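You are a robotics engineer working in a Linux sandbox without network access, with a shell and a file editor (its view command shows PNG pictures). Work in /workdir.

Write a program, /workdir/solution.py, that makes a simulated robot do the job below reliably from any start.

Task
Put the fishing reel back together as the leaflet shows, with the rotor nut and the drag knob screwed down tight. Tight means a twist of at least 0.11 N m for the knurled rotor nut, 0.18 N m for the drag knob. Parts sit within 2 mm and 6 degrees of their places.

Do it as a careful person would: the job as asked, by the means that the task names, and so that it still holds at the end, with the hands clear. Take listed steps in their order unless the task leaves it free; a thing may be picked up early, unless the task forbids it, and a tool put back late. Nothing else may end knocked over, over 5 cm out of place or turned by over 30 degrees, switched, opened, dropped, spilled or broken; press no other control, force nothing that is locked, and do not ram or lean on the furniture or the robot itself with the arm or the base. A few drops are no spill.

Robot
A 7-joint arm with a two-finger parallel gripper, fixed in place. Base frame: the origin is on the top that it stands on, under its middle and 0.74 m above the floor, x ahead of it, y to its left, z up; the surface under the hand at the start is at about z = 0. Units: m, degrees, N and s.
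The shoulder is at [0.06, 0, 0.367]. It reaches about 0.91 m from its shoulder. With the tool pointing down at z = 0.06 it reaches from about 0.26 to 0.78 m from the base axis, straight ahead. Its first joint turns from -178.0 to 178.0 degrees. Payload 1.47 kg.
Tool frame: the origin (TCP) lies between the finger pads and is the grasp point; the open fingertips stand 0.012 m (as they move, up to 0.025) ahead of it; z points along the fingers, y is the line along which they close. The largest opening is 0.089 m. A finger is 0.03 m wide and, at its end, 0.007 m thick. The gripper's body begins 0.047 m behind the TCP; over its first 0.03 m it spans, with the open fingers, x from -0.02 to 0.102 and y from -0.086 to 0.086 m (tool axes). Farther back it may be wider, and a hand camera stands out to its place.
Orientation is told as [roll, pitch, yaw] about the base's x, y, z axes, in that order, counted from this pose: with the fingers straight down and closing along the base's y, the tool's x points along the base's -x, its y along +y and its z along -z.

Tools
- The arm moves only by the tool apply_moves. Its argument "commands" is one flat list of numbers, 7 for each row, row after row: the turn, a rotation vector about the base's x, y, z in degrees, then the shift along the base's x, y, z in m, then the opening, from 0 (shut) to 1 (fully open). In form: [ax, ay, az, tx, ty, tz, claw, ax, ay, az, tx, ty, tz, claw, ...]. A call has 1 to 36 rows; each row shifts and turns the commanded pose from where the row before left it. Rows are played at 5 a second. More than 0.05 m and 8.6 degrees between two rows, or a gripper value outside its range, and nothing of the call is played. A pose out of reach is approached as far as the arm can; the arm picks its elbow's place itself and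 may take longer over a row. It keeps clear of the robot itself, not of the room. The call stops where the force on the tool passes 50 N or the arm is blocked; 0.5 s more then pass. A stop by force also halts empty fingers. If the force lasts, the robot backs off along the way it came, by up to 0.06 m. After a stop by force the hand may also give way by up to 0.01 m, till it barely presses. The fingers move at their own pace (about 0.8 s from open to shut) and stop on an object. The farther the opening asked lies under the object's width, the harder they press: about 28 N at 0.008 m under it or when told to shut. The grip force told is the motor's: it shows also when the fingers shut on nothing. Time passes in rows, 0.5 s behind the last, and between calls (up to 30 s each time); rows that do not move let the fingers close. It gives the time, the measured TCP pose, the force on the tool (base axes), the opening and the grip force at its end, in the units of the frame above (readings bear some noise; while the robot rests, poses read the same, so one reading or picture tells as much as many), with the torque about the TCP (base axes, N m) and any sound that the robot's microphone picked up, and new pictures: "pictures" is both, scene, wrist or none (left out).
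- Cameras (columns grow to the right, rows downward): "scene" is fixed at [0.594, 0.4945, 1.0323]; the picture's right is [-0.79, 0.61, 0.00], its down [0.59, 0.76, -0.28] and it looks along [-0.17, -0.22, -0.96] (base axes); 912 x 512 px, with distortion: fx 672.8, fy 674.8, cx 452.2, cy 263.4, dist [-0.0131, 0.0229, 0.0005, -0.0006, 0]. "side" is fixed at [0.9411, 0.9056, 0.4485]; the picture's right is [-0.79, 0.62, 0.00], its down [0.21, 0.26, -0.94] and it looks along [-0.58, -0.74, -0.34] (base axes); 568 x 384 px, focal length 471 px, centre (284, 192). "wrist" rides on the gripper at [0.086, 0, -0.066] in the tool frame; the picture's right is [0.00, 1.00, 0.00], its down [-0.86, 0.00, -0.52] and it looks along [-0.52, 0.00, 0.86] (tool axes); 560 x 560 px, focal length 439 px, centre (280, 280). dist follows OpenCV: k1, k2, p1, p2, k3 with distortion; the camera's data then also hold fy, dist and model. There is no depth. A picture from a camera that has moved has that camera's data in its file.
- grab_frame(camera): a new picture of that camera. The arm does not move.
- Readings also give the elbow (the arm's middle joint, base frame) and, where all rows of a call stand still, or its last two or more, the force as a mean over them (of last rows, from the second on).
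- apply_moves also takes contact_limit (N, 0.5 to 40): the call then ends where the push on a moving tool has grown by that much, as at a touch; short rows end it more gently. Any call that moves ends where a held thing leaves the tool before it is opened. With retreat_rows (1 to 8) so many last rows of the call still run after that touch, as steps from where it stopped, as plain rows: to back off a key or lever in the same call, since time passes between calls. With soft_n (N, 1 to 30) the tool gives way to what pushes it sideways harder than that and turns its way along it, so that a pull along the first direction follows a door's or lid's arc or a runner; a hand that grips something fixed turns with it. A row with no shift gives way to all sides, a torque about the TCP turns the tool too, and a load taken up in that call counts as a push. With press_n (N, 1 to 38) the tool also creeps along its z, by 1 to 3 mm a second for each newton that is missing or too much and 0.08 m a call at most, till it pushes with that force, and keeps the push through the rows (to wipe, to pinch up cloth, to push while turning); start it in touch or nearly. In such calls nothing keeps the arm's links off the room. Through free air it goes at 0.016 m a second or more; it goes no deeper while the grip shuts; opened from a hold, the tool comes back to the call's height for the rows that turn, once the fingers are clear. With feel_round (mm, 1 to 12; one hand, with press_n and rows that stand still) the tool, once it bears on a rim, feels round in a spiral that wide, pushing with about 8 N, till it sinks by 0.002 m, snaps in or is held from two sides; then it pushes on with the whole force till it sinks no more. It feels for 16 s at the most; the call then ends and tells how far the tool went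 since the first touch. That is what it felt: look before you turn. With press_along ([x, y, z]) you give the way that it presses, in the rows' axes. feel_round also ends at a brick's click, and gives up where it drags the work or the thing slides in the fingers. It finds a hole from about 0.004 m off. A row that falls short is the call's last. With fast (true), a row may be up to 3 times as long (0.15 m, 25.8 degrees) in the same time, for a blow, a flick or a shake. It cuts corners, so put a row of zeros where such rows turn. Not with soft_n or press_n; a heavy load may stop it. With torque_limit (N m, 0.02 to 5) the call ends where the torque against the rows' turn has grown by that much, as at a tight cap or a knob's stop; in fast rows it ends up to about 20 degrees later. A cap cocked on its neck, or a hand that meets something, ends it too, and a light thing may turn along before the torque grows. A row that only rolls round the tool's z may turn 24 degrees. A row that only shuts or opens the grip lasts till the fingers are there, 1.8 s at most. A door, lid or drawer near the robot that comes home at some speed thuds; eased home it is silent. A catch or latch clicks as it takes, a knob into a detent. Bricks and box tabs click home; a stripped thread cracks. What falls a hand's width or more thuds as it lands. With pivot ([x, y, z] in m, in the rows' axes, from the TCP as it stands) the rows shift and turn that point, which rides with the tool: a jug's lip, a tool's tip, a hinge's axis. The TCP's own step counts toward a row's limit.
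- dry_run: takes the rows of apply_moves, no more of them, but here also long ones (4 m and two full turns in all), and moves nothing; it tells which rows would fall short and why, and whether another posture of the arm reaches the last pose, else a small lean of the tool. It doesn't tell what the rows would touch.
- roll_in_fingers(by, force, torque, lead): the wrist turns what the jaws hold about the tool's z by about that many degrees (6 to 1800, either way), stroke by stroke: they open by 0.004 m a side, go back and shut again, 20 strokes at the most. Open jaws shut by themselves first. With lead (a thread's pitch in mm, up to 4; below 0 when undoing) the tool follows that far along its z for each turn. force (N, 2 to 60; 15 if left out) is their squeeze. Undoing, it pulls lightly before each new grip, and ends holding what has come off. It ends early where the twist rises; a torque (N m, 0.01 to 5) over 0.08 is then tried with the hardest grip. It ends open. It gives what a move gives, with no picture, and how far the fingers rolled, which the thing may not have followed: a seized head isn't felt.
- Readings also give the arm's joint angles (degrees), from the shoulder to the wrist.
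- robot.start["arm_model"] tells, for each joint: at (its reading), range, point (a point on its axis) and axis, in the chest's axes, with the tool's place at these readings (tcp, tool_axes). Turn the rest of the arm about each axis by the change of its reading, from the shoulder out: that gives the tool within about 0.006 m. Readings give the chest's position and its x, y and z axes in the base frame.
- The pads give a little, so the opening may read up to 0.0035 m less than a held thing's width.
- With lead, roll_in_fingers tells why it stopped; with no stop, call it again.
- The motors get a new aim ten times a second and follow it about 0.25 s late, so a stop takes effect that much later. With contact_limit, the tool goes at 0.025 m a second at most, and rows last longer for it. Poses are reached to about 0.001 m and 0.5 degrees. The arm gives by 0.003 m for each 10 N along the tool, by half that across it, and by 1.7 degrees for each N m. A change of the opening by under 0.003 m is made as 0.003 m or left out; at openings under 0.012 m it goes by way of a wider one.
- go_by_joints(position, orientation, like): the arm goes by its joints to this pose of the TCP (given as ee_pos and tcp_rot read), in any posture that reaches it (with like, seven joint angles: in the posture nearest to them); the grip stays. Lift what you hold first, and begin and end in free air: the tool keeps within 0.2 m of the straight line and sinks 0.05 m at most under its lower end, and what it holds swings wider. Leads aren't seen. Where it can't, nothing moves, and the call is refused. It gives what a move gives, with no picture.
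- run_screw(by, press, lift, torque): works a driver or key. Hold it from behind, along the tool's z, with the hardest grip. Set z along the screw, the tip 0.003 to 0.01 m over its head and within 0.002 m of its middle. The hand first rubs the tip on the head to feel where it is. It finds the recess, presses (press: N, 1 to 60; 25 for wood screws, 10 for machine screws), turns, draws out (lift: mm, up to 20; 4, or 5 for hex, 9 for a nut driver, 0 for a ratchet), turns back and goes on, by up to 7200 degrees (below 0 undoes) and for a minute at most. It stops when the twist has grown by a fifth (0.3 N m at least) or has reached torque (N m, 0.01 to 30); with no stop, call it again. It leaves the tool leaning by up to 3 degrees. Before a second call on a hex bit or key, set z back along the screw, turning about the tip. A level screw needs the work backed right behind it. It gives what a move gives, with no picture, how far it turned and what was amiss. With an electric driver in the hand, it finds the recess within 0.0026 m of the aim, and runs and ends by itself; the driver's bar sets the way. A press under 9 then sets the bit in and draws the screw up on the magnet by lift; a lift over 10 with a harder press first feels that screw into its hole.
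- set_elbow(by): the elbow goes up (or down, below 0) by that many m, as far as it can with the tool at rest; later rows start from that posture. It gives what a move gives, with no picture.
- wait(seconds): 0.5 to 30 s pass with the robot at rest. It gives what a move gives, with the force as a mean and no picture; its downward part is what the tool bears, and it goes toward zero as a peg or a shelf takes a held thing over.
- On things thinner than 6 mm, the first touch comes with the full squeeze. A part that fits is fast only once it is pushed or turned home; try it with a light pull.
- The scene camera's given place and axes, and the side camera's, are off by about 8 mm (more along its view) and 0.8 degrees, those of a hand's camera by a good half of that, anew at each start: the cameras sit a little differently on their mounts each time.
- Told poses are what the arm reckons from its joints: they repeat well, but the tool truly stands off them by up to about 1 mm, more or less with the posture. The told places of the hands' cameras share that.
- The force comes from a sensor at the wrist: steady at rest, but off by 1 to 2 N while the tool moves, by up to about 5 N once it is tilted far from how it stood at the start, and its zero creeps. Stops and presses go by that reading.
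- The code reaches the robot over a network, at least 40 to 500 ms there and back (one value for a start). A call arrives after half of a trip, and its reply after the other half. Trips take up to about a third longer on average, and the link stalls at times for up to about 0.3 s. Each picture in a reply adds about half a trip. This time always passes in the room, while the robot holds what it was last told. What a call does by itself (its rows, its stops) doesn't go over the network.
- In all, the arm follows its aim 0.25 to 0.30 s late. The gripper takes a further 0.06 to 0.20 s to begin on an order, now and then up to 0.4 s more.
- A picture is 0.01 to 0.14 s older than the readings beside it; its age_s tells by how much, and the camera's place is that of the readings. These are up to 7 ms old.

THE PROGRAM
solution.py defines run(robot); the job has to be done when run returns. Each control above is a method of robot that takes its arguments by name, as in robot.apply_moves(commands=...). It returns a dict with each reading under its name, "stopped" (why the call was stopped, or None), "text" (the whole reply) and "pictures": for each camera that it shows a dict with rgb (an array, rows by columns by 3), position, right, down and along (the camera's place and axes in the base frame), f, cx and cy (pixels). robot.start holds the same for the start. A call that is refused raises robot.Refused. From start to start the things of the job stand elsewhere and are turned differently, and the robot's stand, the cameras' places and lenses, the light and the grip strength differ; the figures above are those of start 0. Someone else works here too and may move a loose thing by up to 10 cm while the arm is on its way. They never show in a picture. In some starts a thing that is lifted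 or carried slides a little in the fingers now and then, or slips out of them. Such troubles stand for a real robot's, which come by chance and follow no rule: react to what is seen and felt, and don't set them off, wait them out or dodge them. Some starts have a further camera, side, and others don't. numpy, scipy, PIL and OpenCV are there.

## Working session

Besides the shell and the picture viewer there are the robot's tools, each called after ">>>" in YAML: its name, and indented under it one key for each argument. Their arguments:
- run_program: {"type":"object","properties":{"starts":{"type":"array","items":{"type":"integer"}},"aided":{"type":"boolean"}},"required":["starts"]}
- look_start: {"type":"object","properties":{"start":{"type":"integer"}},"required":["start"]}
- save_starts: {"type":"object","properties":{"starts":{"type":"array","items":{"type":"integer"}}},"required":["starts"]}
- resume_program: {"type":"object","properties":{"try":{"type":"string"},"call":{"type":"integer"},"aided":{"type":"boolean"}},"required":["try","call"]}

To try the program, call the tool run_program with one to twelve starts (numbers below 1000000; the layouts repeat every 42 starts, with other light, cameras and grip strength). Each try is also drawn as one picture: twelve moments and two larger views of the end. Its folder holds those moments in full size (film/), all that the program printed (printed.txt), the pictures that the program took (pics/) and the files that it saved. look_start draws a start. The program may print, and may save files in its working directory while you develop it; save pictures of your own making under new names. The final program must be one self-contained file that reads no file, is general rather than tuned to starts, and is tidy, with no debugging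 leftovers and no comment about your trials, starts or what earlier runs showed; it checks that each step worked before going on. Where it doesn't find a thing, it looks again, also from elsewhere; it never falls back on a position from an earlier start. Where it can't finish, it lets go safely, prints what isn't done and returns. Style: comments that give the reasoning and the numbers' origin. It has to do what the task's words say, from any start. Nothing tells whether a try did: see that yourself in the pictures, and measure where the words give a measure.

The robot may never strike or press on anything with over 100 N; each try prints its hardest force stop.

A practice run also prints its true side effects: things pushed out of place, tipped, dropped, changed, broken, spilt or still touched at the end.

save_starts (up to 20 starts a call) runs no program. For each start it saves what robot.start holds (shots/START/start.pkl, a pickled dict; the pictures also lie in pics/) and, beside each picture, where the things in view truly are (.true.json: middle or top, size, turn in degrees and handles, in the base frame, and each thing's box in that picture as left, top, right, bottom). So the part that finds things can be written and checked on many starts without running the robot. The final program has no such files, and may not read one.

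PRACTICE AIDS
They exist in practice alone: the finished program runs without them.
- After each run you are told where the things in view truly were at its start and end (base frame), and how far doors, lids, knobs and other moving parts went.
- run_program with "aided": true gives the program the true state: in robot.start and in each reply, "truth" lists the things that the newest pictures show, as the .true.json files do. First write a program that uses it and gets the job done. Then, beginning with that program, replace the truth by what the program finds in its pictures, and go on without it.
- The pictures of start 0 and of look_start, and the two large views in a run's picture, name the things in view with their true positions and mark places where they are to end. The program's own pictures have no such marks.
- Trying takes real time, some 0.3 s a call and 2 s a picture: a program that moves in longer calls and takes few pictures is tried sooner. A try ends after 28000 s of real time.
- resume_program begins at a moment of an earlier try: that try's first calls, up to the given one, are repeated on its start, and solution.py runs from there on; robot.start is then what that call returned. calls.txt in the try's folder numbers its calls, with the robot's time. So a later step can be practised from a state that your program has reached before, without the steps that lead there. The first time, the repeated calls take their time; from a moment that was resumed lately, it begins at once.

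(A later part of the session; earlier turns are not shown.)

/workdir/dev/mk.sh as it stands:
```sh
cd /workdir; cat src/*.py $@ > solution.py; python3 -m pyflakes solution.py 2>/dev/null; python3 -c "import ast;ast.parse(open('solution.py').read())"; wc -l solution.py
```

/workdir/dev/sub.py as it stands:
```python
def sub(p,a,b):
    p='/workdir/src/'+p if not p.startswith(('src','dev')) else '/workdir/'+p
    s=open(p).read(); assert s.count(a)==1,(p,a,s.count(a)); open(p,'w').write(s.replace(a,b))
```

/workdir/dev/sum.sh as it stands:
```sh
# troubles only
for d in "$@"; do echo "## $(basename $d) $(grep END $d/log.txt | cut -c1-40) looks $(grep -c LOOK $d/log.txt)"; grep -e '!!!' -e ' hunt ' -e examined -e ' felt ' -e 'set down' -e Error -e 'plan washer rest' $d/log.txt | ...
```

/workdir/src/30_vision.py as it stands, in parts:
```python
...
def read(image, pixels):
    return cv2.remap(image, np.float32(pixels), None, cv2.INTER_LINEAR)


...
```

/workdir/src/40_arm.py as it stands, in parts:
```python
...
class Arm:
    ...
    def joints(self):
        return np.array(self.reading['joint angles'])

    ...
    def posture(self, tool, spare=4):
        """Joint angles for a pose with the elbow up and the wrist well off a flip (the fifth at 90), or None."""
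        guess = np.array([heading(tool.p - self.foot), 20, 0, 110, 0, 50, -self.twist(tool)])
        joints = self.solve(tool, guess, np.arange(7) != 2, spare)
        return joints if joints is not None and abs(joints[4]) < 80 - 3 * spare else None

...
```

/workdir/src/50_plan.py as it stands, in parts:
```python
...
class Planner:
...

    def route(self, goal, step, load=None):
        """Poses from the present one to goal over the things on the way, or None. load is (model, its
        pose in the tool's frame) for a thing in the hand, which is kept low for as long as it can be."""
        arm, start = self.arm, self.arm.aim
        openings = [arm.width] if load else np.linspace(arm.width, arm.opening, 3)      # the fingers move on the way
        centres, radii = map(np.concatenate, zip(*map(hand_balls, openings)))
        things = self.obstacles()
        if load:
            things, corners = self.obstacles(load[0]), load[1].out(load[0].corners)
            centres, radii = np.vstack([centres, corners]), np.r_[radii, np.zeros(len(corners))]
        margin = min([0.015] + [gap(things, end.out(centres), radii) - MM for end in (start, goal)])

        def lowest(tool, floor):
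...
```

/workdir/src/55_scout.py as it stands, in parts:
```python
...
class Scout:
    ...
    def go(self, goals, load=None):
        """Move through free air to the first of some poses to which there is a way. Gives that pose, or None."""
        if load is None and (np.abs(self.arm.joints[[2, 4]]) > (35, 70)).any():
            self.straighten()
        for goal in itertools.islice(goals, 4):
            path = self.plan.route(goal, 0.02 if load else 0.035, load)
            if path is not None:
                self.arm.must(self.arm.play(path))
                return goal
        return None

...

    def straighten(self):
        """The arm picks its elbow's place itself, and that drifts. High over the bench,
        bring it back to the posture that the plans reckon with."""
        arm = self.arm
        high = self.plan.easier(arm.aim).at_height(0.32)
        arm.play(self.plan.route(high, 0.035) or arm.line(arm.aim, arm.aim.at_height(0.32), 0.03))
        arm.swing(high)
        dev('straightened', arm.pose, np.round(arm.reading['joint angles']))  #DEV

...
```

```bash
cd /workdir; cut -c1-200 runs/040_start202/log.txt | tail -22; for d in runs/040_*; do echo "$d $(grep -e ' held [rd]' -e calibrated $d/log.txt | cut -c8-55 | tr '\n' '|')"; done
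```

```text
  33.3 plan rotor <310.6 435.3 -0.0 y107.5> <310.6 435.3 36.9 y-72.5 lean 0.0> 0 [-0 -0 1] True False
  57.3 LOOK 7 <310.9 435.4 146.9 y-72.5 lean 0.1> [52 22 8 121 -5 38 -44]
  57.3 notice rotor 0.9296 <310.7 435.0 -0.0 y107.0>
  64.3 down rotor None <310.8 434.8 36.6 y-73.0 lean 0.1> <310.7 435.0 36.9 y-73.0 lean 0.0> [-0.1 -0.3 0.1]
  65.7 gripped 0.0823 20 [0 -0.1 0.6]
  74.0 LOOK 8 <349.8 272.7 217.4 y-45.9 lean 0.1> [34 -4 10 141 1 43 -92]
  74.0 in hand rotor 0 -> [0.4 0 0.3] [0 0 -0.3]
  82.0 slid rotor 5 None <349.7 273.1 91.6 y134.4 tilt 0.1> <349.6 273.0 92.0 y134.1> [0 -0.3 0.4] 0.0823
  86.2 LOOK 9 <349.5 272.7 188.5 y-46.2 lean 0.1> [33 -0 10 143 0 37 -91]
  86.2 on shaft rotor [0.82 0.76 0.54 0.51 0.45] 0.7684 0.8193 <350.0 272.9 91.6 y133.3>
  86.2 ===== rotor nut
  86.2 plan rotor nut <164.4 206.9 -0.0 y0.0> <172.4 206.9 26.9 y-180.0 lean 0.0> 0 [-0 -0 1] True False
  94.8 LOOK 10 <172.2 206.8 136.7 y-180.0 lean 0.1> [37 -24 34 175 28 28 43]
  94.8 notice spool 0.6978 <124.9 284.0 -0.0 y-0.0>
  94.8 notice rotor nut 0.9123 <165.1 206.3 -0.0 y0.0>
 101.6 down rotor nut None <173.5 206.1 26.9 y-180.1 lean 0.1> <173.1 206.3 26.9 y-180.0 lean 0.0> [0 -0.2 0.1]
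 103.3 gripped 0.0209 19.9 [-0.1 0.1 0.5]
 105.9 !!! TROUBLE the rotor nut cannot be brought to the shaft as it is held <173.4 206.1 82.0 y-180.0 lean 0.1> 0.0209
   TEXT time_s: 105.9 | ee_pos: [0.1734, 0.2061, 0.082] | tcp_rot: [0.1, 0.1, 180.0] | force: [0.0, -0.2, 0.0] | torque: [0.02, -0.01, 0.0] | gripper_width: 0.0209 | gripper_force: 19.9 | joint angles
 105.9 !!! GIVE UP there is no room to put the rotor nut down
 123.4 END real 171.2 cpu 29.36
NoneType: None
runs/040_start196 calibrated <492.7 -47.7 -0.1 y75.1> 0.8915 <-2.6|held rotor nut 0.1814 0.1039|held drag knob 0.6477 0.1398|
runs/040_start197 calibrated <381.1 197.4 0.0 y132.8> 0.9236 <1.6 |held rotor nut 0.1771 0.1039|held drag knob 0.7808 0.1398|
runs/040_start198 calibrated <107.7 545.7 -0.0 y7.1> 0.8976 <2.1 -|held rotor nut 0.1857 0.1039|held drag knob 0.8485 0.1398|
runs/040_start199 calibrated <437.9 273.2 -0.1 y-41.4> 0.9169 <3.5|held rotor nut 0.1943 0.1038|held drag knob 0.4154 0.1397|
runs/040_start200 calibrated <465.3 -179.9 0.1 y80.2> 0.8631 <3.2 |held rotor nut 0.2386 0.104|held drag knob 0.8536 0.1399|
runs/040_start201 calibrated <178.1 502.3 -0.0 y3.3> 0.8161 <-0.0 |held rotor nut 0.2071 0.104|held drag knob 0.8023 0.1398|
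runs/040_start202 calibrated <349.6 273.0 0.0 y134.1> 0.8963 <1.2 |
runs/040_start203 calibrated <390.8 -342.9 -0.1 y-120.6> 0.8123 <1|held rotor nut 0.2386 0.1038|held drag knob 0.5369 0.1397|
runs/040_start204 calibrated <493.7 -61.6 -0.0 y82.9> 0.953 <2.8 -|held rotor nut 0.2457 0.1039|held drag knob 0.8377 0.1398|
runs/040_start207 calibrated <501.2 -164.7 0.0 y-88.4> 0.8641 <-0.|held rotor nut 0.2057 0.1039|held drag knob 0.8031 0.1397|
runs/040_start208 calibrated <368.5 263.5 0.0 y133.1> 0.931 <0.4 -|held rotor nut 0.2086 0.104|held drag knob 0.8969 0.1399|
runs/040_start209 calibrated <484.9 -15.0 -0.0 y-76.7> 0.8866 <-0.|held rotor nut 0.1814 0.1039|held drag knob 0.8654 0.1398|
```

```bash
cd /workdir && N=30 sh dev/sum.sh runs/040_start208; cat dev/lib.py
```

```text
## 040_start208  758.7 END real 1132 cpu 58.88 looks 50
 243.1 !!! TROUBLE stopped in row 6: the held thing left the tool; the commanded pose is now the measured one <566.1 173.8 77.3 y-165.0 lean 0.1> 0.00
 244.3 hunt click gear [566 173.6 0] 0.32
 259.4 examined click gear 2 0.8465 <563.3 176.7 0.1 y-0.0> [563.3 176.7 4.125]
 307.0 !!! TROUBLE stopped in row 6: the held thing left the tool; the commanded pose is now the measured one <286.7 404.8 95.5 y-120.0 lean 0.1> 0.04
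 308.0 hunt spool [287.5 405.6 0] 0.32
 321.0 examined spool 2 0.9024 <285.4 404.7 -0.6 y0.0> [285.4 404.7 21.93]
 344.2 !!! TROUBLE stopped in row 5: the held thing left the tool; the commanded pose is now the measured one <285.6 404.5 83.0 y-119.8 lean 0.1> 0.04
 345.4 hunt spool [285.3 404.4 0] 0.32
 358.4 examined spool 2 0.9078 <285.5 403.3 -0.5 y0.0> [285.5 403.3 21.96]
 374.7 !!! TROUBLE the fingers missed the spool <285.6 403.5 40.5 y-119.6 lean 0.1> 0.046
 377.9 hunt spool [285.5 403.3 2.776e-14] 0.32
 391.0 examined spool 2 0.9091 <234.9 342.8 -0.7 y0.0> [234.9 342.8 21.83]
 440.2 !!! TROUBLE the fingers met something on the way down <601.0 465.1 36.7 y-202.5 lean 0.6> 0.0348
 443.2 hunt fibre washer [609.3 462.9 18] 0.32
 457.4 examined fibre washer 2 0.9581 <608.3 462.1 18.3 y0.0> [608.3 462.1 19.76]
import glob,json,pickle,sys,os,time
for _f in sorted(glob.glob('/workdir/src/*.py')): exec(compile(open(_f).read(),_f,'exec'))
np.set_printoptions(precision=4,suppress=True,linewidth=170)
def pic(f):
    j=json.load(open(f[:-4]+'.json')); j['rgb']=cv2.imread(f)[:,:,::-1].copy(); return j
def start(s): return pickle.load(open(f'/workdir/shots/{s}/start.pkl','rb'))
def sheet(ims,nc,f='/workdir/dev/m.png'):
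    H=max(i.shape[0] for i in ims); W=max(i.shape[1] for i in ims)
    ims=[cv2.copyMakeBorder(np.ascontiguousarray(i),0,H-i.shape[0],0,W-i.shape[1],0) for i in ims]
    while len(ims)%nc: ims.append(ims[0]*0)
    cv2.imwrite(f,np.vstack([np.hstack(ims[i:i+nc]) for i in range(0,len(ims),nc)]))
NAMES={'reel rotor':ROTOR,'click gear':GEAR,'reel spool':SPOOL,'fiber drag washer':FIBRE,'steel drag washer':STEEL,'knurled rotor nut':NUT,'drag knob':KNOB,'washer rest':REST,'leaflet':LEAFLET}
def true_pose(t):
    m=NAMES[t['name']]; c=np.array(t['centre'],float); c[2]=t['foot_top_z'][0]; y=t['yaw']
    if m is ROTOR: y-=90; c-=about_z(y)[:,0]*0.007
    if m is LEAFLET: y-=90; c+=about_z(y)[:,0]*0.0965
    return m,upright(c,y)
def truth(s):
    t={}
    for ss in (s%42, s%42+42):
      for c in ('scene','wrist','side'):
        try:
            for x in json.load(open(f'/workdir/shots/{ss}/pics/000_{c}.true.json'))['things']:
                if x['name'] in NAMES: m,p=true_pose(x); t.setdefault(m,p)
        except FileNotFoundError as e: pass
    if FIBRE in t and STEEL in t and REST not in t:
        t[REST]=upright((t[FIBRE].p+t[STEEL].p)*[.5,.5,0],t[FIBRE].yaw)
    return t
def draw(im,v,m,p,col=(255,0,255),z=1,o=(0,0)):
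    for s in m.solids:
        import copy
        s=copy.copy(s)
        if isinstance(s,Rod): P=np.linspace(s.a,s.a+s.span,5)
        else: s.sharp='tbh' if getattr(s,'bore',1) else 'tb'; P=s.edges(p.into(v.camera.p))[0]
        for u in (v.project(p.out(P))-o)*z:
            if np.abs(u).max()<5000: cv2.circle(im,tuple((u*16).astype(int)),8,col,-1,cv2.LINE_AA,4)
def bgr(v,g=1.0): return np.ascontiguousarray((255*(v.rgb/255)**g).astype(np.uint8)[:,:,::-1])
_s=start(0); _v=View(_s['pictures']['wrist']); CAM_IN_TOOL=tool_at(_s['ee_pos'],0).inverse()@_v.told
def wview(f,mount=Pose(),w=FULL):
    v=View(pic(f),mount); v.tool=v.told@CAM_IN_TOOL.inverse(); v.screens=[(finger_screen(w),v.tool)]; v.name=f; return v
def over(v,m,p,around=[],size=None,z=2,g=0.7):
    P,uv,n=outline(v,m,p,around); im=bgr(v,g)
    if size is None: o=np.zeros(2); S=v.size
    else: o=(v.project(p.out(m.middle))-size).round(); S=np.array([2*size]*2)
    im=cv2.warpAffine(im,np.array([[z,0,-o[0]*z],[0,z,-o[1]*z]],float),tuple(int(x*z) for x in S),flags=cv2.INTER_CUBIC)
    for u in (uv-o)*z: cv2.circle(im,tuple((u*16).astype(int)),14,(255,0,255),-1,cv2.LINE_AA,4)
    return im
def fm(m): return f'{(m.p*1000).round(2)} {np.degrees(rotvec_of(m.R)).round(2)}'
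MODELS={m.name:m for m in (STAND,REEL,LEAFLET,REST,*SEATS)}
def runviews(d):
    d=d if d.startswith('/') else '/workdir/runs/'+d
    V=pickle.load(open(d+'/views.pkl','rb')); fs=sorted(glob.glob(d+'/pics/*_wrist.json')); out=[]
    pos=np.array([json.load(open(f))['position'] for f in fs]); k=1
    for x in V:
        c=[i for i in range(k,len(fs)) if norm(pos[i]-x['told'][0])<3e-4]
        k=c[0]+1; out.append(dict(x,file=fs[c[0]][:-5]+'.png'))
    return out
def load(x):
    v=View(pic(x['file']),Pose(*x['mount']),[(finger_screen(x['width']),Pose(*x['tool']))]); v.tool=Pose(*x['tool']); v.width=x['width']
    v.places={MODELS[k]:Pose(*p) for k,p in x['places'].items()}; v.truth=x.get('truth'); v.t=x['t']; return v
def events(d,key):
    """(view index, line) of log lines holding key"""
    out=[]; i=-1
    for l in open(f'/workdir/runs/{d}/log.txt'):
        w=l.split()
        if len(w)>2 and w[1]=='LOOK': i=int(w[2])
        if key in l: out.append((i,l.rstrip()))
    return out
```

```bash
cd /workdir && grep TEXT runs/040_start202/log.txt | cut -c1-420; cat dev/t6b.py | head -70; grep -n -A12 '===== fibre' runs/040_start208/log.txt | cut -c1-190
```

```text
   TEXT time_s: 105.9 | ee_pos: [0.1734, 0.2061, 0.082] | tcp_rot: [0.1, 0.1, 180.0] | force: [0.0, -0.2, 0.0] | torque: [0.02, -0.01, 0.0] | gripper_width: 0.0209 | gripper_force: 19.9 | joint angles: [117.5, 34.2, -71.3, 156.1, -107.8, -33.9, 161.0] | elbow: [0.022, 0.1809, 0.6] | joints allow a turn about the tool's z of: [10.0, -360.0] | chest position: [-0.0, 0.0001, 0.367] | chest axes: [[1.0, 0.0, 0.0], [0.0, 
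exec(open('/workdir/dev/t6.py').read().split("if __name__")[0])
def route(a,pl,goal,*x):
    path=pl.route(goal,*x)
    track(a,path or []); 
    if path is None: a.reading['joint angles']=a.posture(goal,0)
    a.aim=goal; return path
def track(a,path):
    j=a.joints
    for t in path:
        k=a.solve(t,j,1,-1)
        if k is None: print('TRACK LOST',j.round()); break
        j=k; a.aim=t
    a.reading['joint angles']=j
# whole job offline: grasp, lift, route
for s in (map(int,sys.argv[1:])):
    a,P,pl=layout(s); o=f'{s}:'; t0=time.time(); a.reading=dict(a.reading); a.aim=tool_at(P[REEL].p+UP*.2,a.easy_yaw(P[REEL].p))
    for m in SEATS:
        if m is ROTOR or (np.abs(a.joints[[2,4]])>(35,70)).any(): a.aim=pl.easier(a.aim).at_height(.32); a.reading['joint angles']=a.posture(a.aim)
        g=pl.grasp(m); r=norm((P[m].p-a.foot)[:2]); bad=''
        if g is None or not g.direct:
            o+=f' {m.name[:7]}!!(r={r:.2f})'
            if m in (FIBRE,STEEL):
                gr=pl.grasp(REST); o+=' REST:'+(descr.__call__(pl,gr) if 0 else f'l{lean_of(gr.tool)}' if gr else 'None'); sh=0.035*about_z(heading(a.foot-P[REST].p))[:,0]
                for t in (REST,FIBRE,STEEL):
                    if P[t].p[2]<.05: P[t]=P[t].shifted(sh)
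                g=pl.grasp(m)
        if g:
            a.opening=a.reading['gripper_width']=g.opening
            if route(a,pl,g.tool.shifted(HOVER*g.way),.035) is None: bad+=' NOROUTE1'
            body=g.pose.out(m.corners)
            for far in np.arange(0.015,HOVER+MM,0.005):
                if (body+far*g.way)[:,2].min()>CLEAR and gap(pl.around(m),body+far*g.way)>0.012: break
            track(a,a.line(a.aim,g.tool,.01)); track(a,a.line(a.aim,g.tool.shifted(far*g.way),.01)); a.opening=a.reading['gripper_width']=g.grip.width
            rel=pl.release(m,g.grip,g.held); goal=rel.at_height(TIP+.018)@g.held.inverse()
            if route(a,pl,goal,.02,(m,g.held)) is None: bad+=' NOROUTE2'
            a.aim=goal; j=a.posture(g.tool)
            if bad or abs(lean_of(g.tool))>24 or g.grip is not GRIPS[m][0] or abs(j[4])>30: o+=f' {m.name[-5:]}(r={r:.2f} {descr(pl,g)} j5={j[4]:.0f} end {a.joints[[2,4]].round()}{bad})'
        P[m]=P[REEL].raised(SEATS[m].home)
    o+=' foot %.2f'%P[LEAFLET].into(a.foot)[0] if P[LEAFLET].into(a.foot)[0]<-.03 else ''
    print(o,f'{time.time()-t0:.0f}s',flush=True)
152: 427.1 ===== fibre washer
153- 427.1 plan fibre washer <609.3 462.9 18.0 y52.5> <602.0 465.9 39.8 y-202.5 lean 0.0> 0 [-0 -0 1] True False
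154- 433.6 LOOK 36 <602.0 466.1 146.9 y-202.5 lean 0.6> [44 69 -8 40 8 73 61]
155- 433.6 notice washer rest 0.8339 <624.3 482.7 -0.0 y52.5>
156- 433.6 notice fibre washer 0.8668 <608.6 462.0 18.0 y52.5>
157- 433.6 notice steel washer 0.837 <640.3 503.3 18.0 y52.5>
158- 440.2 down fibre washer the arm fell short <601.0 465.1 36.7 y-202.5 lean 0.6> <601.2 465.0 39.8 y-202.5 lean 0.0> [-0.2 -0.2 0]
159- 440.2 !!! TROUBLE the fingers met something on the way down <601.0 465.1 36.7 y-202.5 lean 0.6> 0.0348
160-   TEXT time_s: 440.2 | ee_pos: [0.601, 0.4651, 0.0367] | tcp_rot: [0.6, -0.2, 157.5] | force: [-0.2, -0.2, 0.0] | torque: [0.03, -0.07, -0.01] | gripper_width: 0.0348 | gripper_force: 0
161- 443.2 hunt fibre washer [609.3 462.9 18] 0.32
162- 447.7 LOOK 37 <611.9 465.0 241.3 y-140.0 lean 20.0> [39 41 1 80 -1 40 1]
163- 447.7 notice washer rest 0.9245 <624.5 483.2 -0.0 y52.4>
164- 447.7 notice steel washer 0.9745 <640.4 503.5 18.0 y52.5>
```

```bash
cd /workdir && cat > /tmp/e.py <<'EOF'
exec(open('dev/sub.py').read())
sub('55_scout.py', """        if load is None and (np.abs(self.arm.joints[[2, 4]]) > (35, 70)).any():
            self.straighten()
        for goal in itertools.islice(goals, 4):
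            path = self.plan.route(goal, 0.02 if load else 0.035, load)
            if path is not None:
""", """        crooked = (np.abs(self.arm.joints[[2, 4]]) > (35, 70)).any()
        for goal in itertools.islice(goals, 4):
            # A part in the hand is taken high only if there is no way on from the present posture.
            path = self.plan.route(goal, load) if load or not crooked else None
            if path is None and crooked:
                self.straighten(load)
                path, crooked = self.plan.route(goal, load), False
            if path is not None:
""")
sub('55_scout.py', "    def straighten(self):", "    def straighten(self, load=None):")
sub('55_scout.py', "self.plan.route(high, 0.035) or", "self.plan.route(high, load) or")
sub('50_plan.py', "    def route(self, goal, step, load=None):", "    def route(self, goal, load=None):")
sub('50_plan.py', "        arm, start = self.arm, self.arm.aim\n", "        arm, start, step = self.arm, self.arm.aim, 0.02 if load else 0.035\n")
EOF
python3 /tmp/e.py; sed -i 's/g.way),.035)/g.way))/; s/goal,.02,(m/goal,(m/' dev/t6b.py; grep -n 'route(' src/*.py dev/t*.py | cut -c1-140; sh dev/mk.sh dev/hooks.py
```

```text
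src/50_plan.py:260:    def route(self, goal, load=None):
src/55_scout.py:31:            path = self.plan.route(goal, load) if load or not crooked else None
src/55_scout.py:34:                path, crooked = self.plan.route(goal, load), False
src/55_scout.py:53:        arm.play(self.plan.route(high, load) or arm.line(arm.aim, arm.aim.at_height(0.32), 0.03))
dev/t6b.py:2:def route(a,pl,goal,*x):
dev/t6b.py:3:    path=pl.route(goal,*x)
dev/t6b.py:29:            if route(a,pl,g.tool.shifted(HOVER*g.way)) is None: bad+=' NOROUTE1'
dev/t6b.py:35:            if route(a,pl,goal,(m,g.held)) is None: bad+=' NOROUTE2'
dev/tidy_v1.py:1163:    def route(self, goal, step, load=None):
dev/tidy_v1.py:1233:            path = self.plan.route(goal, 0.02 if load else 0.035, load)
dev/tidy_v1.py:1252:        arm.play(self.plan.route(high, 0.035) or arm.line(arm.aim, arm.aim.at_height(0.32), 0.03))
1948 solution.py
```

>>> run_program:
  starts: [202,210,211,213,214,215,217,218,244,286,328,370]

```text
start 202: the program ran to its end; ended at 132 s after 44 calls; force stops 0; side effects: none; picture: runs/041_start202/film.png
truly, at the start (base frame, m): reel rotor middle [0.308, 0.443, 0.021], turned -163.0 degrees; click gear middle [0.522, 0.256, 0.004], turned 82.0 degrees; reel spool middle [0.125, 0.284, 0.023], turned 87.0 degrees; fiber drag washer middle [0.567, 0.451, 0.02], turned -167.0 degrees; steel drag washer middle [0.617, 0.463, 0.02], turned -167.0 degrees; knurled rotor nut middle [0.165, 0.206, 0.006], turned 54.0 degrees; drag knob middle [0.377, 0.114, 0.011], turned -51.0 degrees
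truly, at the end (base frame, m): reel rotor middle [0.344, 0.279, 0.113], turned -136.0 degrees; click gear middle [0.522, 0.256, 0.004], turned 82.0 degrees; reel spool middle [0.125, 0.284, 0.023], turned 87.0 degrees; fiber drag washer middle [0.567, 0.451, 0.02], turned -167.0 degrees; steel drag washer middle [0.617, 0.463, 0.02], turned -167.0 degrees; knurled rotor nut middle [0.165, 0.206, 0.006], turned 55.0 degrees; drag knob middle [0.377, 0.114, 0.011], turned -51.0 degrees; leaflet middle [0.473, -0.05, 0.133], turned -128.0 degrees
Trying again: the rotor nut cannot be brought to the shaft as it is held.
Stopped: there is no room to put the rotor nut down. Not done: rotor nut, click gear, spool, fibre washer, steel washer, drag knob.

start 210: the program ran to its end; ended at 620 s after 293 calls; force stops 0; side effects: none; picture: runs/041_start210/film.png
truly, at the start (base frame, m): reel rotor middle [0.507, 0.344, 0.021], turned 81.0 degrees; click gear middle [0.675, 0.376, 0.004], turned 101.0 degrees; reel spool middle [0.138, 0.258, 0.023], turned -60.0 degrees; fiber drag washer middle [0.642, 0.132, 0.02], turned -156.0 degrees; steel drag washer middle [0.69, 0.153, 0.02], turned -156.0 degrees; knurled rotor nut middle [0.57, 0.108, 0.006], turned -123.0 degrees; drag knob middle [0.37, 0.201, 0.011], turned 40.0 degrees; leaflet middle [0.627, -0.05, 0.133], turned -175.0 degrees
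truly, at the end (base frame, m): reel rotor middle [0.486, 0.192, 0.113], turned -173.0 degrees; click gear middle [0.487, 0.184, 0.12], turned -140.0 degrees; reel spool middle [0.487, 0.184, 0.124], turned 46.0 degrees; fiber drag washer middle [0.487, 0.184, 0.136], turned 70.0 degrees; steel drag washer middle [0.487, 0.184, 0.139], turned 71.0 degrees; knurled rotor nut middle [0.487, 0.184, 0.11], turned -115.0 degrees; drag knob middle [0.487, 0.184, 0.152], turned -125.0 degrees; washer rest middle [0.666, 0.142, 0.009], turned -156.0 degrees; leaflet middle [0.627, -0.05, 0.133], turned -175.0 degrees

start 211: the program ran to its end; ended at 740 s after 302 calls; force stops 0; side effects: none; picture: runs/041_start211/film.png
truly, at the start (base frame, m): reel rotor middle [0.575, -0.293, 0.021], turned -87.0 degrees; click gear middle [0.812, -0.207, 0.004], turned 85.0 degrees; reel spool middle [0.596, -0.133, 0.023], turned 121.0 degrees; fiber drag washer middle [0.629, -0.024, 0.02], turned 176.0 degrees; steel drag washer middle [0.681, -0.028, 0.02], turned 176.0 degrees; knurled rotor nut middle [0.419, 0.05, 0.006], turned 62.0 degrees; drag knob middle [0.252, -0.082, 0.011], turned -98.0 degrees; leaflet middle [0.486, -0.468, 0.133], turned 172.0 degrees
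truly, at the end (base frame, m): reel rotor middle [0.468, -0.147, 0.113], turned 170.0 degrees; click gear middle [0.468, -0.155, 0.12], turned -117.0 degrees; reel spool middle [0.468, -0.155, 0.124], turned -91.0 degrees; fiber drag washer middle [0.468, -0.154, 0.136], turned -139.0 degrees; steel drag washer middle [0.467, -0.154, 0.139], turned -113.0 degrees; knurled rotor nut middle [0.467, -0.155, 0.11], turned 22.0 degrees; drag knob middle [0.467, -0.155, 0.152], turned 96.0 degrees; washer rest middle [0.655, -0.026, 0.009], turned 176.0 degrees; leaflet middle [0.486, -0.468, 0.133], turned 172.0 degrees
Trying again: the fingers missed the rotor.
Trying again: the click gear has slipped out.

start 213: the program ran to its end; ended at 665 s after 307 calls; force stops 0; side effects: none; picture: runs/041_start213/film.png
truly, at the start (base frame, m): reel rotor middle [0.569, 0.208, 0.021], turned -21.0 degrees; click gear middle [0.563, 0.279, 0.004], turned -97.0 degrees; reel spool middle [0.3, 0.235, 0.023], turned 93.0 degrees; fiber drag washer middle [0.739, 0.061, 0.02], turned 151.0 degrees; steel drag washer middle [0.784, 0.036, 0.02], turned 151.0 degrees; knurled rotor nut middle [0.224, 0.066, 0.006], turned -3.0 degrees; drag knob middle [0.362, 0.074, 0.011], turned -26.0 degrees; leaflet middle [0.581, -0.184, 0.133], turned 172.0 degrees
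truly, at the end (base frame, m): reel rotor middle [0.525, 0.108, 0.113], turned 178.0 degrees; click gear middle [0.526, 0.1, 0.12], turned 47.0 degrees; reel spool middle [0.525, 0.1, 0.124], turned -140.0 degrees; fiber drag washer middle [0.526, 0.1, 0.136], turned -76.0 degrees; steel drag washer middle [0.526, 0.1, 0.139], turned -70.0 degrees; knurled rotor nut middle [0.525, 0.1, 0.11], turned -9.0 degrees; drag knob middle [0.525, 0.1, 0.152], turned 164.0 degrees; leaflet middle [0.581, -0.184, 0.133], turned 172.0 degrees; washer rest middle [0.761, 0.049, 0.009], turned 151.0 degrees

start 214: the program ran to its end; ended at 596 s after 288 calls; force stops 0; side effects: none; picture: runs/041_start214/film.png
truly, at the start (base frame, m): reel rotor middle [0.53, 0.186, 0.021], turned -34.0 degrees; click gear middle [0.401, 0.173, 0.004], turned -141.0 degrees; reel spool middle [0.342, 0.091, 0.023], turned -127.0 degrees; fiber drag washer middle [0.753, 0.105, 0.02], turned -168.0 degrees; steel drag washer middle [0.804, 0.115, 0.02], turned -168.0 degrees; knurled rotor nut middle [0.418, 0.064, 0.006], turned -152.0 degrees; drag knob middle [0.42, -0.014, 0.011], turned 102.0 degrees; leaflet middle [0.571, -0.177, 0.133], turned -160.0 degrees
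truly, at the end (base frame, m): reel rotor middle [0.504, 0.088, 0.113], turned -171.0 degrees; click gear middle [0.505, 0.08, 0.12], turned -2.0 degrees; reel spool middle [0.505, 0.08, 0.124], turned 22.0 degrees; fiber drag washer middle [0.505, 0.08, 0.136], turned 55.0 degrees; steel drag washer middle [0.505, 0.079, 0.139], turned 55.0 degrees; knurled rotor nut middle [0.505, 0.08, 0.11], turned 169.0 degrees; drag knob middle [0.505, 0.08, 0.152], turned -19.0 degrees; leaflet middle [0.571, -0.177, 0.133], turned -160.0 degrees; washer rest middle [0.778, 0.11, 0.009], turned -168.0 degrees

start 215: the program ran to its end; ended at 678 s after 291 calls; force stops 0; side effects: none; picture: runs/041_start215/film.png
truly, at the start (base frame, m): reel rotor middle [0.046, 0.408, 0.021], turned 168.0 degrees; click gear middle [0.065, 0.329, 0.004], turned -54.0 degrees; reel spool middle [0.079, 0.644, 0.023], turned -65.0 degrees; fiber drag washer middle [0.241, 0.327, 0.02], turned 99.0 degrees; steel drag washer middle [0.249, 0.276, 0.02], turned 99.0 degrees; knurled rotor nut middle [0.132, 0.425, 0.006], turned -173.0 degrees; drag knob middle [0.252, 0.485, 0.011], turned -83.0 degrees; leaflet middle [-0.162, 0.472, 0.133], turned 99.0 degrees
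truly, at the end (base frame, m): reel rotor middle [0.108, 0.517, 0.113], turned 98.0 degrees; click gear middle [0.1, 0.515, 0.12], turned 94.0 degrees; reel spool middle [0.1, 0.515, 0.124], turned 83.0 degrees; fiber drag washer middle [0.1, 0.515, 0.136], turned -49.0 degrees; steel drag washer middle [0.1, 0.515, 0.139], turned -51.0 degrees; knurled rotor nut middle [0.1, 0.515, 0.11], turned -150.0 degrees; drag knob middle [0.1, 0.515, 0.152], turned 129.0 degrees; leaflet middle [-0.162, 0.472, 0.133], turned 99.0 degrees; washer rest middle [0.245, 0.301, 0.009], turned 99.0 degrees

start 217: the program ran to its end; ended at 678 s after 310 calls; force stops 0; side effects: none; picture: runs/041_start217/film.png
truly, at the start (base frame, m): reel rotor middle [0.472, -0.376, 0.021], turned 135.0 degrees; click gear middle [0.173, -0.259, 0.004], turned -126.0 degrees; reel spool middle [0.343, -0.49, 0.023], turned -47.0 degrees; fiber drag washer middle [0.311, -0.604, 0.02], turned 140.0 degrees; steel drag washer middle [0.351, -0.637, 0.02], turned 140.0 degrees; knurled rotor nut middle [0.341, -0.27, 0.006], turned -74.0 degrees; drag knob middle [0.389, -0.226, 0.011], turned 65.0 degrees; leaflet middle [0.032, -0.512, 0.133], turned 123.0 degrees
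truly, at the end (base frame, m): reel rotor middle [0.273, -0.341, 0.113], turned 122.0 degrees; click gear middle [0.265, -0.346, 0.12], turned 52.0 degrees; reel spool middle [0.265, -0.345, 0.124], turned 114.0 degrees; fiber drag washer middle [0.265, -0.345, 0.136], turned -12.0 degrees; steel drag washer middle [0.265, -0.345, 0.139], turned -7.0 degrees; knurled rotor nut middle [0.265, -0.345, 0.11], turned -78.0 degrees; drag knob middle [0.265, -0.345, 0.152], turned -106.0 degrees; leaflet middle [0.032, -0.512, 0.133], turned 123.0 degrees; washer rest middle [0.331, -0.62, 0.009], turned 141.0 degrees
Trying again: the fingers missed the spool.
Trying again: stopped in row 6: the held thing left the tool; the commanded pose is now the measured one.

start 218: the program ran to its end; ended at 700 s after 311 calls; force stops 0; side effects: none; picture: runs/041_start218/film.png
truly, at the start (base frame, m): reel rotor middle [0.683, -0.182, 0.021], turned 85.0 degrees; click gear middle [0.452, 0.056, 0.004], turned -179.0 degrees; reel spool middle [0.239, 0.078, 0.023], turned -60.0 degrees; fiber drag washer middle [0.66, -0.425, 0.02], turned 107.0 degrees; steel drag washer middle [0.675, -0.475, 0.02], turned 107.0 degrees; knurled rotor nut middle [0.342, 0.037, 0.006], turned -88.0 degrees; drag knob middle [0.453, -0.072, 0.011], turned -140.0 degrees
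truly, at the end (base frame, m): reel rotor middle [0.461, -0.177, 0.113], turned 141.0 degrees; click gear middle [0.456, -0.183, 0.12], turned -52.0 degrees; reel spool middle [0.456, -0.183, 0.124], turned 51.0 degrees; knurled rotor nut middle [0.456, -0.183, 0.11], turned -127.0 degrees; drag knob middle [0.456, -0.183, 0.152], turned 23.0 degrees; leaflet middle [0.342, -0.461, 0.133], turned 148.0 degrees; washer rest middle [0.667, -0.45, 0.009], turned 107.0 degrees
Trying again: the fingers missed the rotor nut.

start 244: the program ran to its end; ended at 125 s after 45 calls; force stops 0; side effects: none; picture: runs/041_start244/film.png
truly, at the start (base frame, m): reel rotor middle [0.308, 0.443, 0.021], turned -163.0 degrees; click gear middle [0.522, 0.256, 0.004], turned 82.0 degrees; reel spool middle [0.125, 0.284, 0.023], turned 87.0 degrees; fiber drag washer middle [0.567, 0.451, 0.02], turned -167.0 degrees; steel drag washer middle [0.617, 0.463, 0.02], turned -167.0 degrees; knurled rotor nut middle [0.165, 0.206, 0.006], turned 54.0 degrees; drag knob middle [0.377, 0.114, 0.011], turned -51.0 degrees; leaflet middle [0.473, -0.05, 0.133], turned -128.0 degrees
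truly, at the end (base frame, m): reel rotor middle [0.344, 0.279, 0.113], turned -136.0 degrees; click gear middle [0.522, 0.256, 0.004], turned 82.0 degrees; reel spool middle [0.125, 0.284, 0.023], turned 87.0 degrees; fiber drag washer middle [0.567, 0.451, 0.02], turned -167.0 degrees; steel drag washer middle [0.617, 0.463, 0.02], turned -167.0 degrees; knurled rotor nut middle [0.165, 0.207, 0.006], turned 56.0 degrees; drag knob middle [0.377, 0.114, 0.011], turned -51.0 degrees; leaflet middle [0.473, -0.05, 0.133], turned -128.0 degrees
Trying again: the rotor nut cannot be brought to the shaft as it is held.
Stopped: there is no room to put the rotor nut down. Not done: rotor nut, click gear, spool, fibre washer, steel washer, drag knob.

start 286: the program ran to its end; ended at 638 s after 283 calls; force stops 0; side effects: none; picture: runs/041_start286/film.png
truly, at the start (base frame, m): reel rotor middle [0.308, 0.443, 0.021], turned -163.0 degrees; click gear middle [0.522, 0.256, 0.004], turned 82.0 degrees; reel spool middle [0.125, 0.284, 0.023], turned 87.0 degrees; fiber drag washer middle [0.567, 0.451, 0.02], turned -167.0 degrees; steel drag washer middle [0.617, 0.463, 0.02], turned -167.0 degrees; knurled rotor nut middle [0.165, 0.206, 0.006], turned 54.0 degrees; drag knob middle [0.377, 0.114, 0.011], turned -51.0 degrees; leaflet middle [0.473, -0.05, 0.133], turned -128.0 degrees; washer rest middle [0.592, 0.457, 0.009], turned -167.0 degrees
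truly, at the end (base frame, m): reel rotor middle [0.344, 0.279, 0.113], turned -135.0 degrees; click gear middle [0.35, 0.273, 0.12], turned -102.0 degrees; reel spool middle [0.35, 0.273, 0.124], turned -146.0 degrees; fiber drag washer middle [0.35, 0.273, 0.136], turned -50.0 degrees; steel drag washer middle [0.35, 0.273, 0.139], turned -44.0 degrees; knurled rotor nut middle [0.35, 0.273, 0.11], turned 99.0 degrees; drag knob middle [0.35, 0.273, 0.152], turned 166.0 degrees; leaflet middle [0.473, -0.05, 0.133], turned -128.0 degrees; washer rest middle [0.592, 0.457, 0.009], turned -167.0 degrees

start 328: the program ran to its end; ended at 139 s after 44 calls; force stops 0; side effects: none; picture: runs/041_start328/film.png
truly, at the start (base frame, m): reel rotor middle [0.308, 0.443, 0.021], turned -163.0 degrees; click gear middle [0.522, 0.256, 0.004], turned 82.0 degrees; reel spool middle [0.125, 0.284, 0.023], turned 87.0 degrees; fiber drag washer middle [0.566, 0.451, 0.02], turned -167.0 degrees; steel drag washer middle [0.617, 0.463, 0.02], turned -167.0 degrees; knurled rotor nut middle [0.165, 0.206, 0.006], turned 54.0 degrees; drag knob middle [0.377, 0.114, 0.011], turned -50.0 degrees
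truly, at the end (base frame, m): reel rotor middle [0.344, 0.279, 0.113], turned -136.0 degrees; click gear middle [0.522, 0.256, 0.004], turned 82.0 degrees; reel spool middle [0.125, 0.284, 0.023], turned 87.0 degrees; fiber drag washer middle [0.566, 0.451, 0.02], turned -167.0 degrees; steel drag washer middle [0.617, 0.463, 0.02], turned -167.0 degrees; knurled rotor nut middle [0.165, 0.206, 0.006], turned 57.0 degrees; drag knob middle [0.377, 0.114, 0.011], turned -50.0 degrees; leaflet middle [0.473, -0.05, 0.133], turned -128.0 degrees
Trying again: the rotor nut cannot be brought to the shaft as it is held.
Stopped: there is no room to put the rotor nut down. Not done: rotor nut, click gear, spool, fibre washer, steel washer, drag knob.

start 370: the program ran to its end; ended at 619 s after 286 calls; force stops 0; side effects: none; picture: runs/041_start370/film.png
truly, at the start (base frame, m): reel rotor middle [0.308, 0.443, 0.021], turned -163.0 degrees; click gear middle [0.522, 0.256, 0.004], turned 82.0 degrees; reel spool middle [0.125, 0.284, 0.023], turned 87.0 degrees; fiber drag washer middle [0.567, 0.451, 0.02], turned -167.0 degrees; steel drag washer middle [0.617, 0.463, 0.02], turned -167.0 degrees; knurled rotor nut middle [0.165, 0.206, 0.006], turned 54.0 degrees; drag knob middle [0.377, 0.114, 0.011], turned -51.0 degrees
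truly, at the end (base frame, m): reel rotor middle [0.344, 0.279, 0.113], turned -137.0 degrees; click gear middle [0.35, 0.274, 0.12], turned -105.0 degrees; reel spool middle [0.35, 0.273, 0.124], turned -148.0 degrees; fiber drag washer middle [0.35, 0.274, 0.136], turned -75.0 degrees; steel drag washer middle [0.349, 0.273, 0.139], turned -50.0 degrees; knurled rotor nut middle [0.35, 0.273, 0.11], turned 99.0 degrees; drag knob middle [0.35, 0.273, 0.152], turned 166.0 degrees; leaflet middle [0.473, -0.05, 0.133], turned -128.0 degrees; washer rest middle [0.592, 0.457, 0.009], turned -167.0 degrees
```

```bash
cd /workdir; for s in 202 244 328; do echo "## $s"; cut -c1-260 runs/041_start$s/log.txt | sed -n '/===== rotor nut/,$p' | grep -v notice; tail -12 runs/041_start$s/calls.txt | cut -c1-200; done; for s in 286 370; do cut -c1-200 runs/041_start$s/log.txt | sed -n '/===== rotor nut/,/slid/p' | grep -v notice; done
```

```text
## 202
  85.8 ===== rotor nut
  85.8 plan rotor nut <164.5 206.4 -0.0 y0.0> <172.5 206.4 26.9 y-180.0 lean 0.0> 0 [-0 -0 1] True False
  94.6 LOOK 10 <172.7 206.0 137.4 y-179.8 lean 0.1> [37 -24 34 175 28 29 43]
 101.5 down rotor nut None <173.7 206.6 26.8 y-179.8 lean 0.1> <173.2 206.3 26.9 y-180.0 lean 0.0> [-0.2 -0.2 0.2]
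 103.2 gripped 0.0209 19.9 [-0.2 -0.2 0.4]
 108.7 straightened <173.5 206.5 126.8 y-179.8 lean 0.1> [131 32 -86 153 -123 -39 175]
 108.7 !!! TROUBLE the rotor nut cannot be brought to the shaft as it is held <173.5 206.5 126.8 y-179.8 lean 0.1> 0.0209
   TEXT time_s: 108.7 | ee_pos: [0.1735, 0.2065, 0.1268] | tcp_rot: [0.1, 0.0, -179.8] | force: [-0.1, -0.2, -0.3] | torque: [0.03, -0.01, 0.0] | gripper_width: 0.0209 | gripper_force: 20.1 | joint angles: [130.6, 32.4, -85.6, 153.4, -122.6, -39.3, 175.2] | el
 112.9 straightened <173.5 206.8 127.6 y-179.8 lean 0.0> [131 32 -86 153 -123 -40 175]
 112.9 !!! GIVE UP there is no room to put the rotor nut down
 131.4 END real 235.4 cpu 31.39
NoneType: None
27 85.8 s apply_moves
28 93.4 s apply_moves
29 94.6 s apply_moves
30 96.0 s apply_moves
31 101.5 s apply_moves
32 103.2 s apply_moves
33 105.8 s apply_moves
34 108.7 s apply_moves
35 112.9 s apply_moves
36 124.8 s apply_moves
37 126.2 s apply_moves
38 131.4 s apply_moves
## 244
  83.3 ===== rotor nut
  83.3 plan rotor nut <166.5 207.1 -0.0 y0.0> <171.5 207.1 26.9 y-180.0 lean 0.0> 0 [-0 -0 1] True False
  91.6 LOOK 10 <171.7 207.1 137.4 y-180.1 lean 0.1> [39 -24 31 175 26 28 45]
  98.0 down rotor nut None <170.7 206.7 27.3 y-180.1 lean 0.1> <170.7 207.0 26.9 y-180.0 lean 0.0> [0 -0.3 0]
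  99.4 gripped 0.0209 27.6 [-0.1 -0.5 0]
 104.7 straightened <170.3 207.7 124.1 y-180.0 lean 0.1> [131 33 -85 154 -122 -39 175]
 104.7 !!! TROUBLE the rotor nut cannot be brought to the shaft as it is held <170.3 207.7 124.1 y-180.0 lean 0.1> 0.0209
   TEXT time_s: 104.7 | ee_pos: [0.1703, 0.2077, 0.1241] | tcp_rot: [0.1, 0.1, 180.0] | force: [-0.2, -0.3, -0.6] | torque: [0.04, -0.03, -0.01] | gripper_width: 0.0209 | gripper_force: 28.3 | joint angles: [130.9, 32.7, -85.0, 153.8, -121.7, -39.0, 175.3] | e
 108.4 straightened <170.7 207.5 124.8 y-180.0 lean 0.1> [131 33 -85 154 -122 -39 176]
 108.4 !!! GIVE UP there is no room to put the rotor nut down
 125.2 END real 215.3 cpu 30.57
NoneType: None
28 83.3 s apply_moves
29 90.8 s apply_moves
30 91.6 s apply_moves
31 92.6 s apply_moves
32 98.0 s apply_moves
33 99.4 s apply_moves
34 102.0 s apply_moves
35 104.7 s apply_moves
36 108.4 s apply_moves
37 118.7 s apply_moves
38 119.9 s apply_moves
39 125.2 s apply_moves
## 328
  90.3 ===== rotor nut
  90.3 plan rotor nut <164.0 206.0 -0.0 y0.0> <172.0 206.0 26.9 y-180.0 lean 0.0> 0 [-0 -0 1] True False
  99.3 LOOK 10 <172.2 206.2 137.0 y-180.0 lean 0.2> [36 -24 34 175 29 29 42]
 106.5 down rotor nut None <173.2 206.1 26.8 y-180.0 lean 0.1> <172.7 205.7 26.9 y-180.0 lean 0.0> [-0.2 -0.4 0.2]
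 108.2 gripped 0.0209 22.6 [0.5 -0.1 0.7]
 114.1 straightened <173.2 205.2 126.6 y-180.0 lean 0.1> [130 32 -86 154 -123 -39 175]
 114.1 !!! TROUBLE the rotor nut cannot be brought to the shaft as it is held <173.2 205.2 126.6 y-180.0 lean 0.1> 0.0209
   TEXT time_s: 114.1 | ee_pos: [0.1732, 0.2052, 0.1266] | tcp_rot: [0.1, -0.1, -180.0] | force: [0.1, -0.1, 0.0] | torque: [0.02, 0.02, 0.0] | gripper_width: 0.0209 | gripper_force: 22.9 | joint angles: [130.4, 32.3, -85.6, 153.6, -122.7, -39.3, 175.2] | elbo
 119.1 straightened <173.1 205.3 126.6 y-180.0 lean 0.1> [130 32 -86 154 -123 -39 175]
 119.1 !!! GIVE UP there is no room to put the rotor nut down
 138.9 END real 236.3 cpu 32.06
NoneType: None
27 90.3 s apply_moves
28 98.1 s apply_moves
29 99.3 s apply_moves
30 100.7 s apply_moves
31 106.5 s apply_moves
32 108.2 s apply_moves
33 111.1 s apply_moves
34 114.1 s apply_moves
35 119.1 s apply_moves
36 131.7 s apply_moves
37 133.5 s apply_moves
38 138.9 s apply_moves
  85.5 ===== rotor nut
  85.5 plan rotor nut <166.1 205.9 -0.0 y0.0> <174.1 205.9 26.9 y-180.0 lean 0.0> 0 [-0 -0 1] True False
  94.1 LOOK 10 <173.8 206.1 136.8 y-179.8 lean 0.0> [40 -23 29 175 25 28 45]
 101.0 down rotor nut None <173.4 206.6 26.9 y-179.9 lean 0.0> <173.0 206.2 26.9 y-180.0 lean 0.0> [-0.5 0.3 -0.2]
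 102.6 gripped 0.0208 28.4 [-0.6 0.4 -0.1]
 112.3 LOOK 11 <355.5 278.6 196.4 y-135.8 lean 0.2> [42 0 1 140 0 39 -1]
 112.3 in hand rotor nut 0 -> [-0.3 -0.1 -0.1] [0 0 0]
 118.6 slid rotor nut 5 stopped in row 17: the force on the tool changed by as much as was asked; the commanded pose now lies on the row's line, as far along as the <349.3 273.4 109.9 y44.2 tilt 0.1> 
  81.4 ===== rotor nut
  81.4 plan rotor nut <166.3 206.1 -0.0 y0.0> <171.3 206.1 26.9 y-180.0 lean 0.0> 0 [-0 -0 1] True False
  89.7 LOOK 10 <171.2 205.9 136.9 y-179.9 lean 0.2> [43 -23 26 175 22 28 48]
  96.3 down rotor nut None <169.9 206.3 26.8 y-179.9 lean 0.2> <169.8 206.1 26.9 y-180.0 lean 0.0> [0.1 -0.1 0.1]
  97.8 gripped 0.0208 28.2 [0.2 0.2 0.5]
 106.8 LOOK 11 <354.1 276.0 196.0 y-136.1 lean 0.1> [40 -0 3 141 0 39 -1]
 106.8 in hand rotor nut 0 -> [0.2 -0.2 0.1] [-0 0 0]
 113.2 slid rotor nut 5 stopped in row 17: the force on the tool changed by as much as was asked; the commanded pose now lies on the row's line, as far along as the <349.4 274.2 110.2 y44.0 tilt 0.2> 
```

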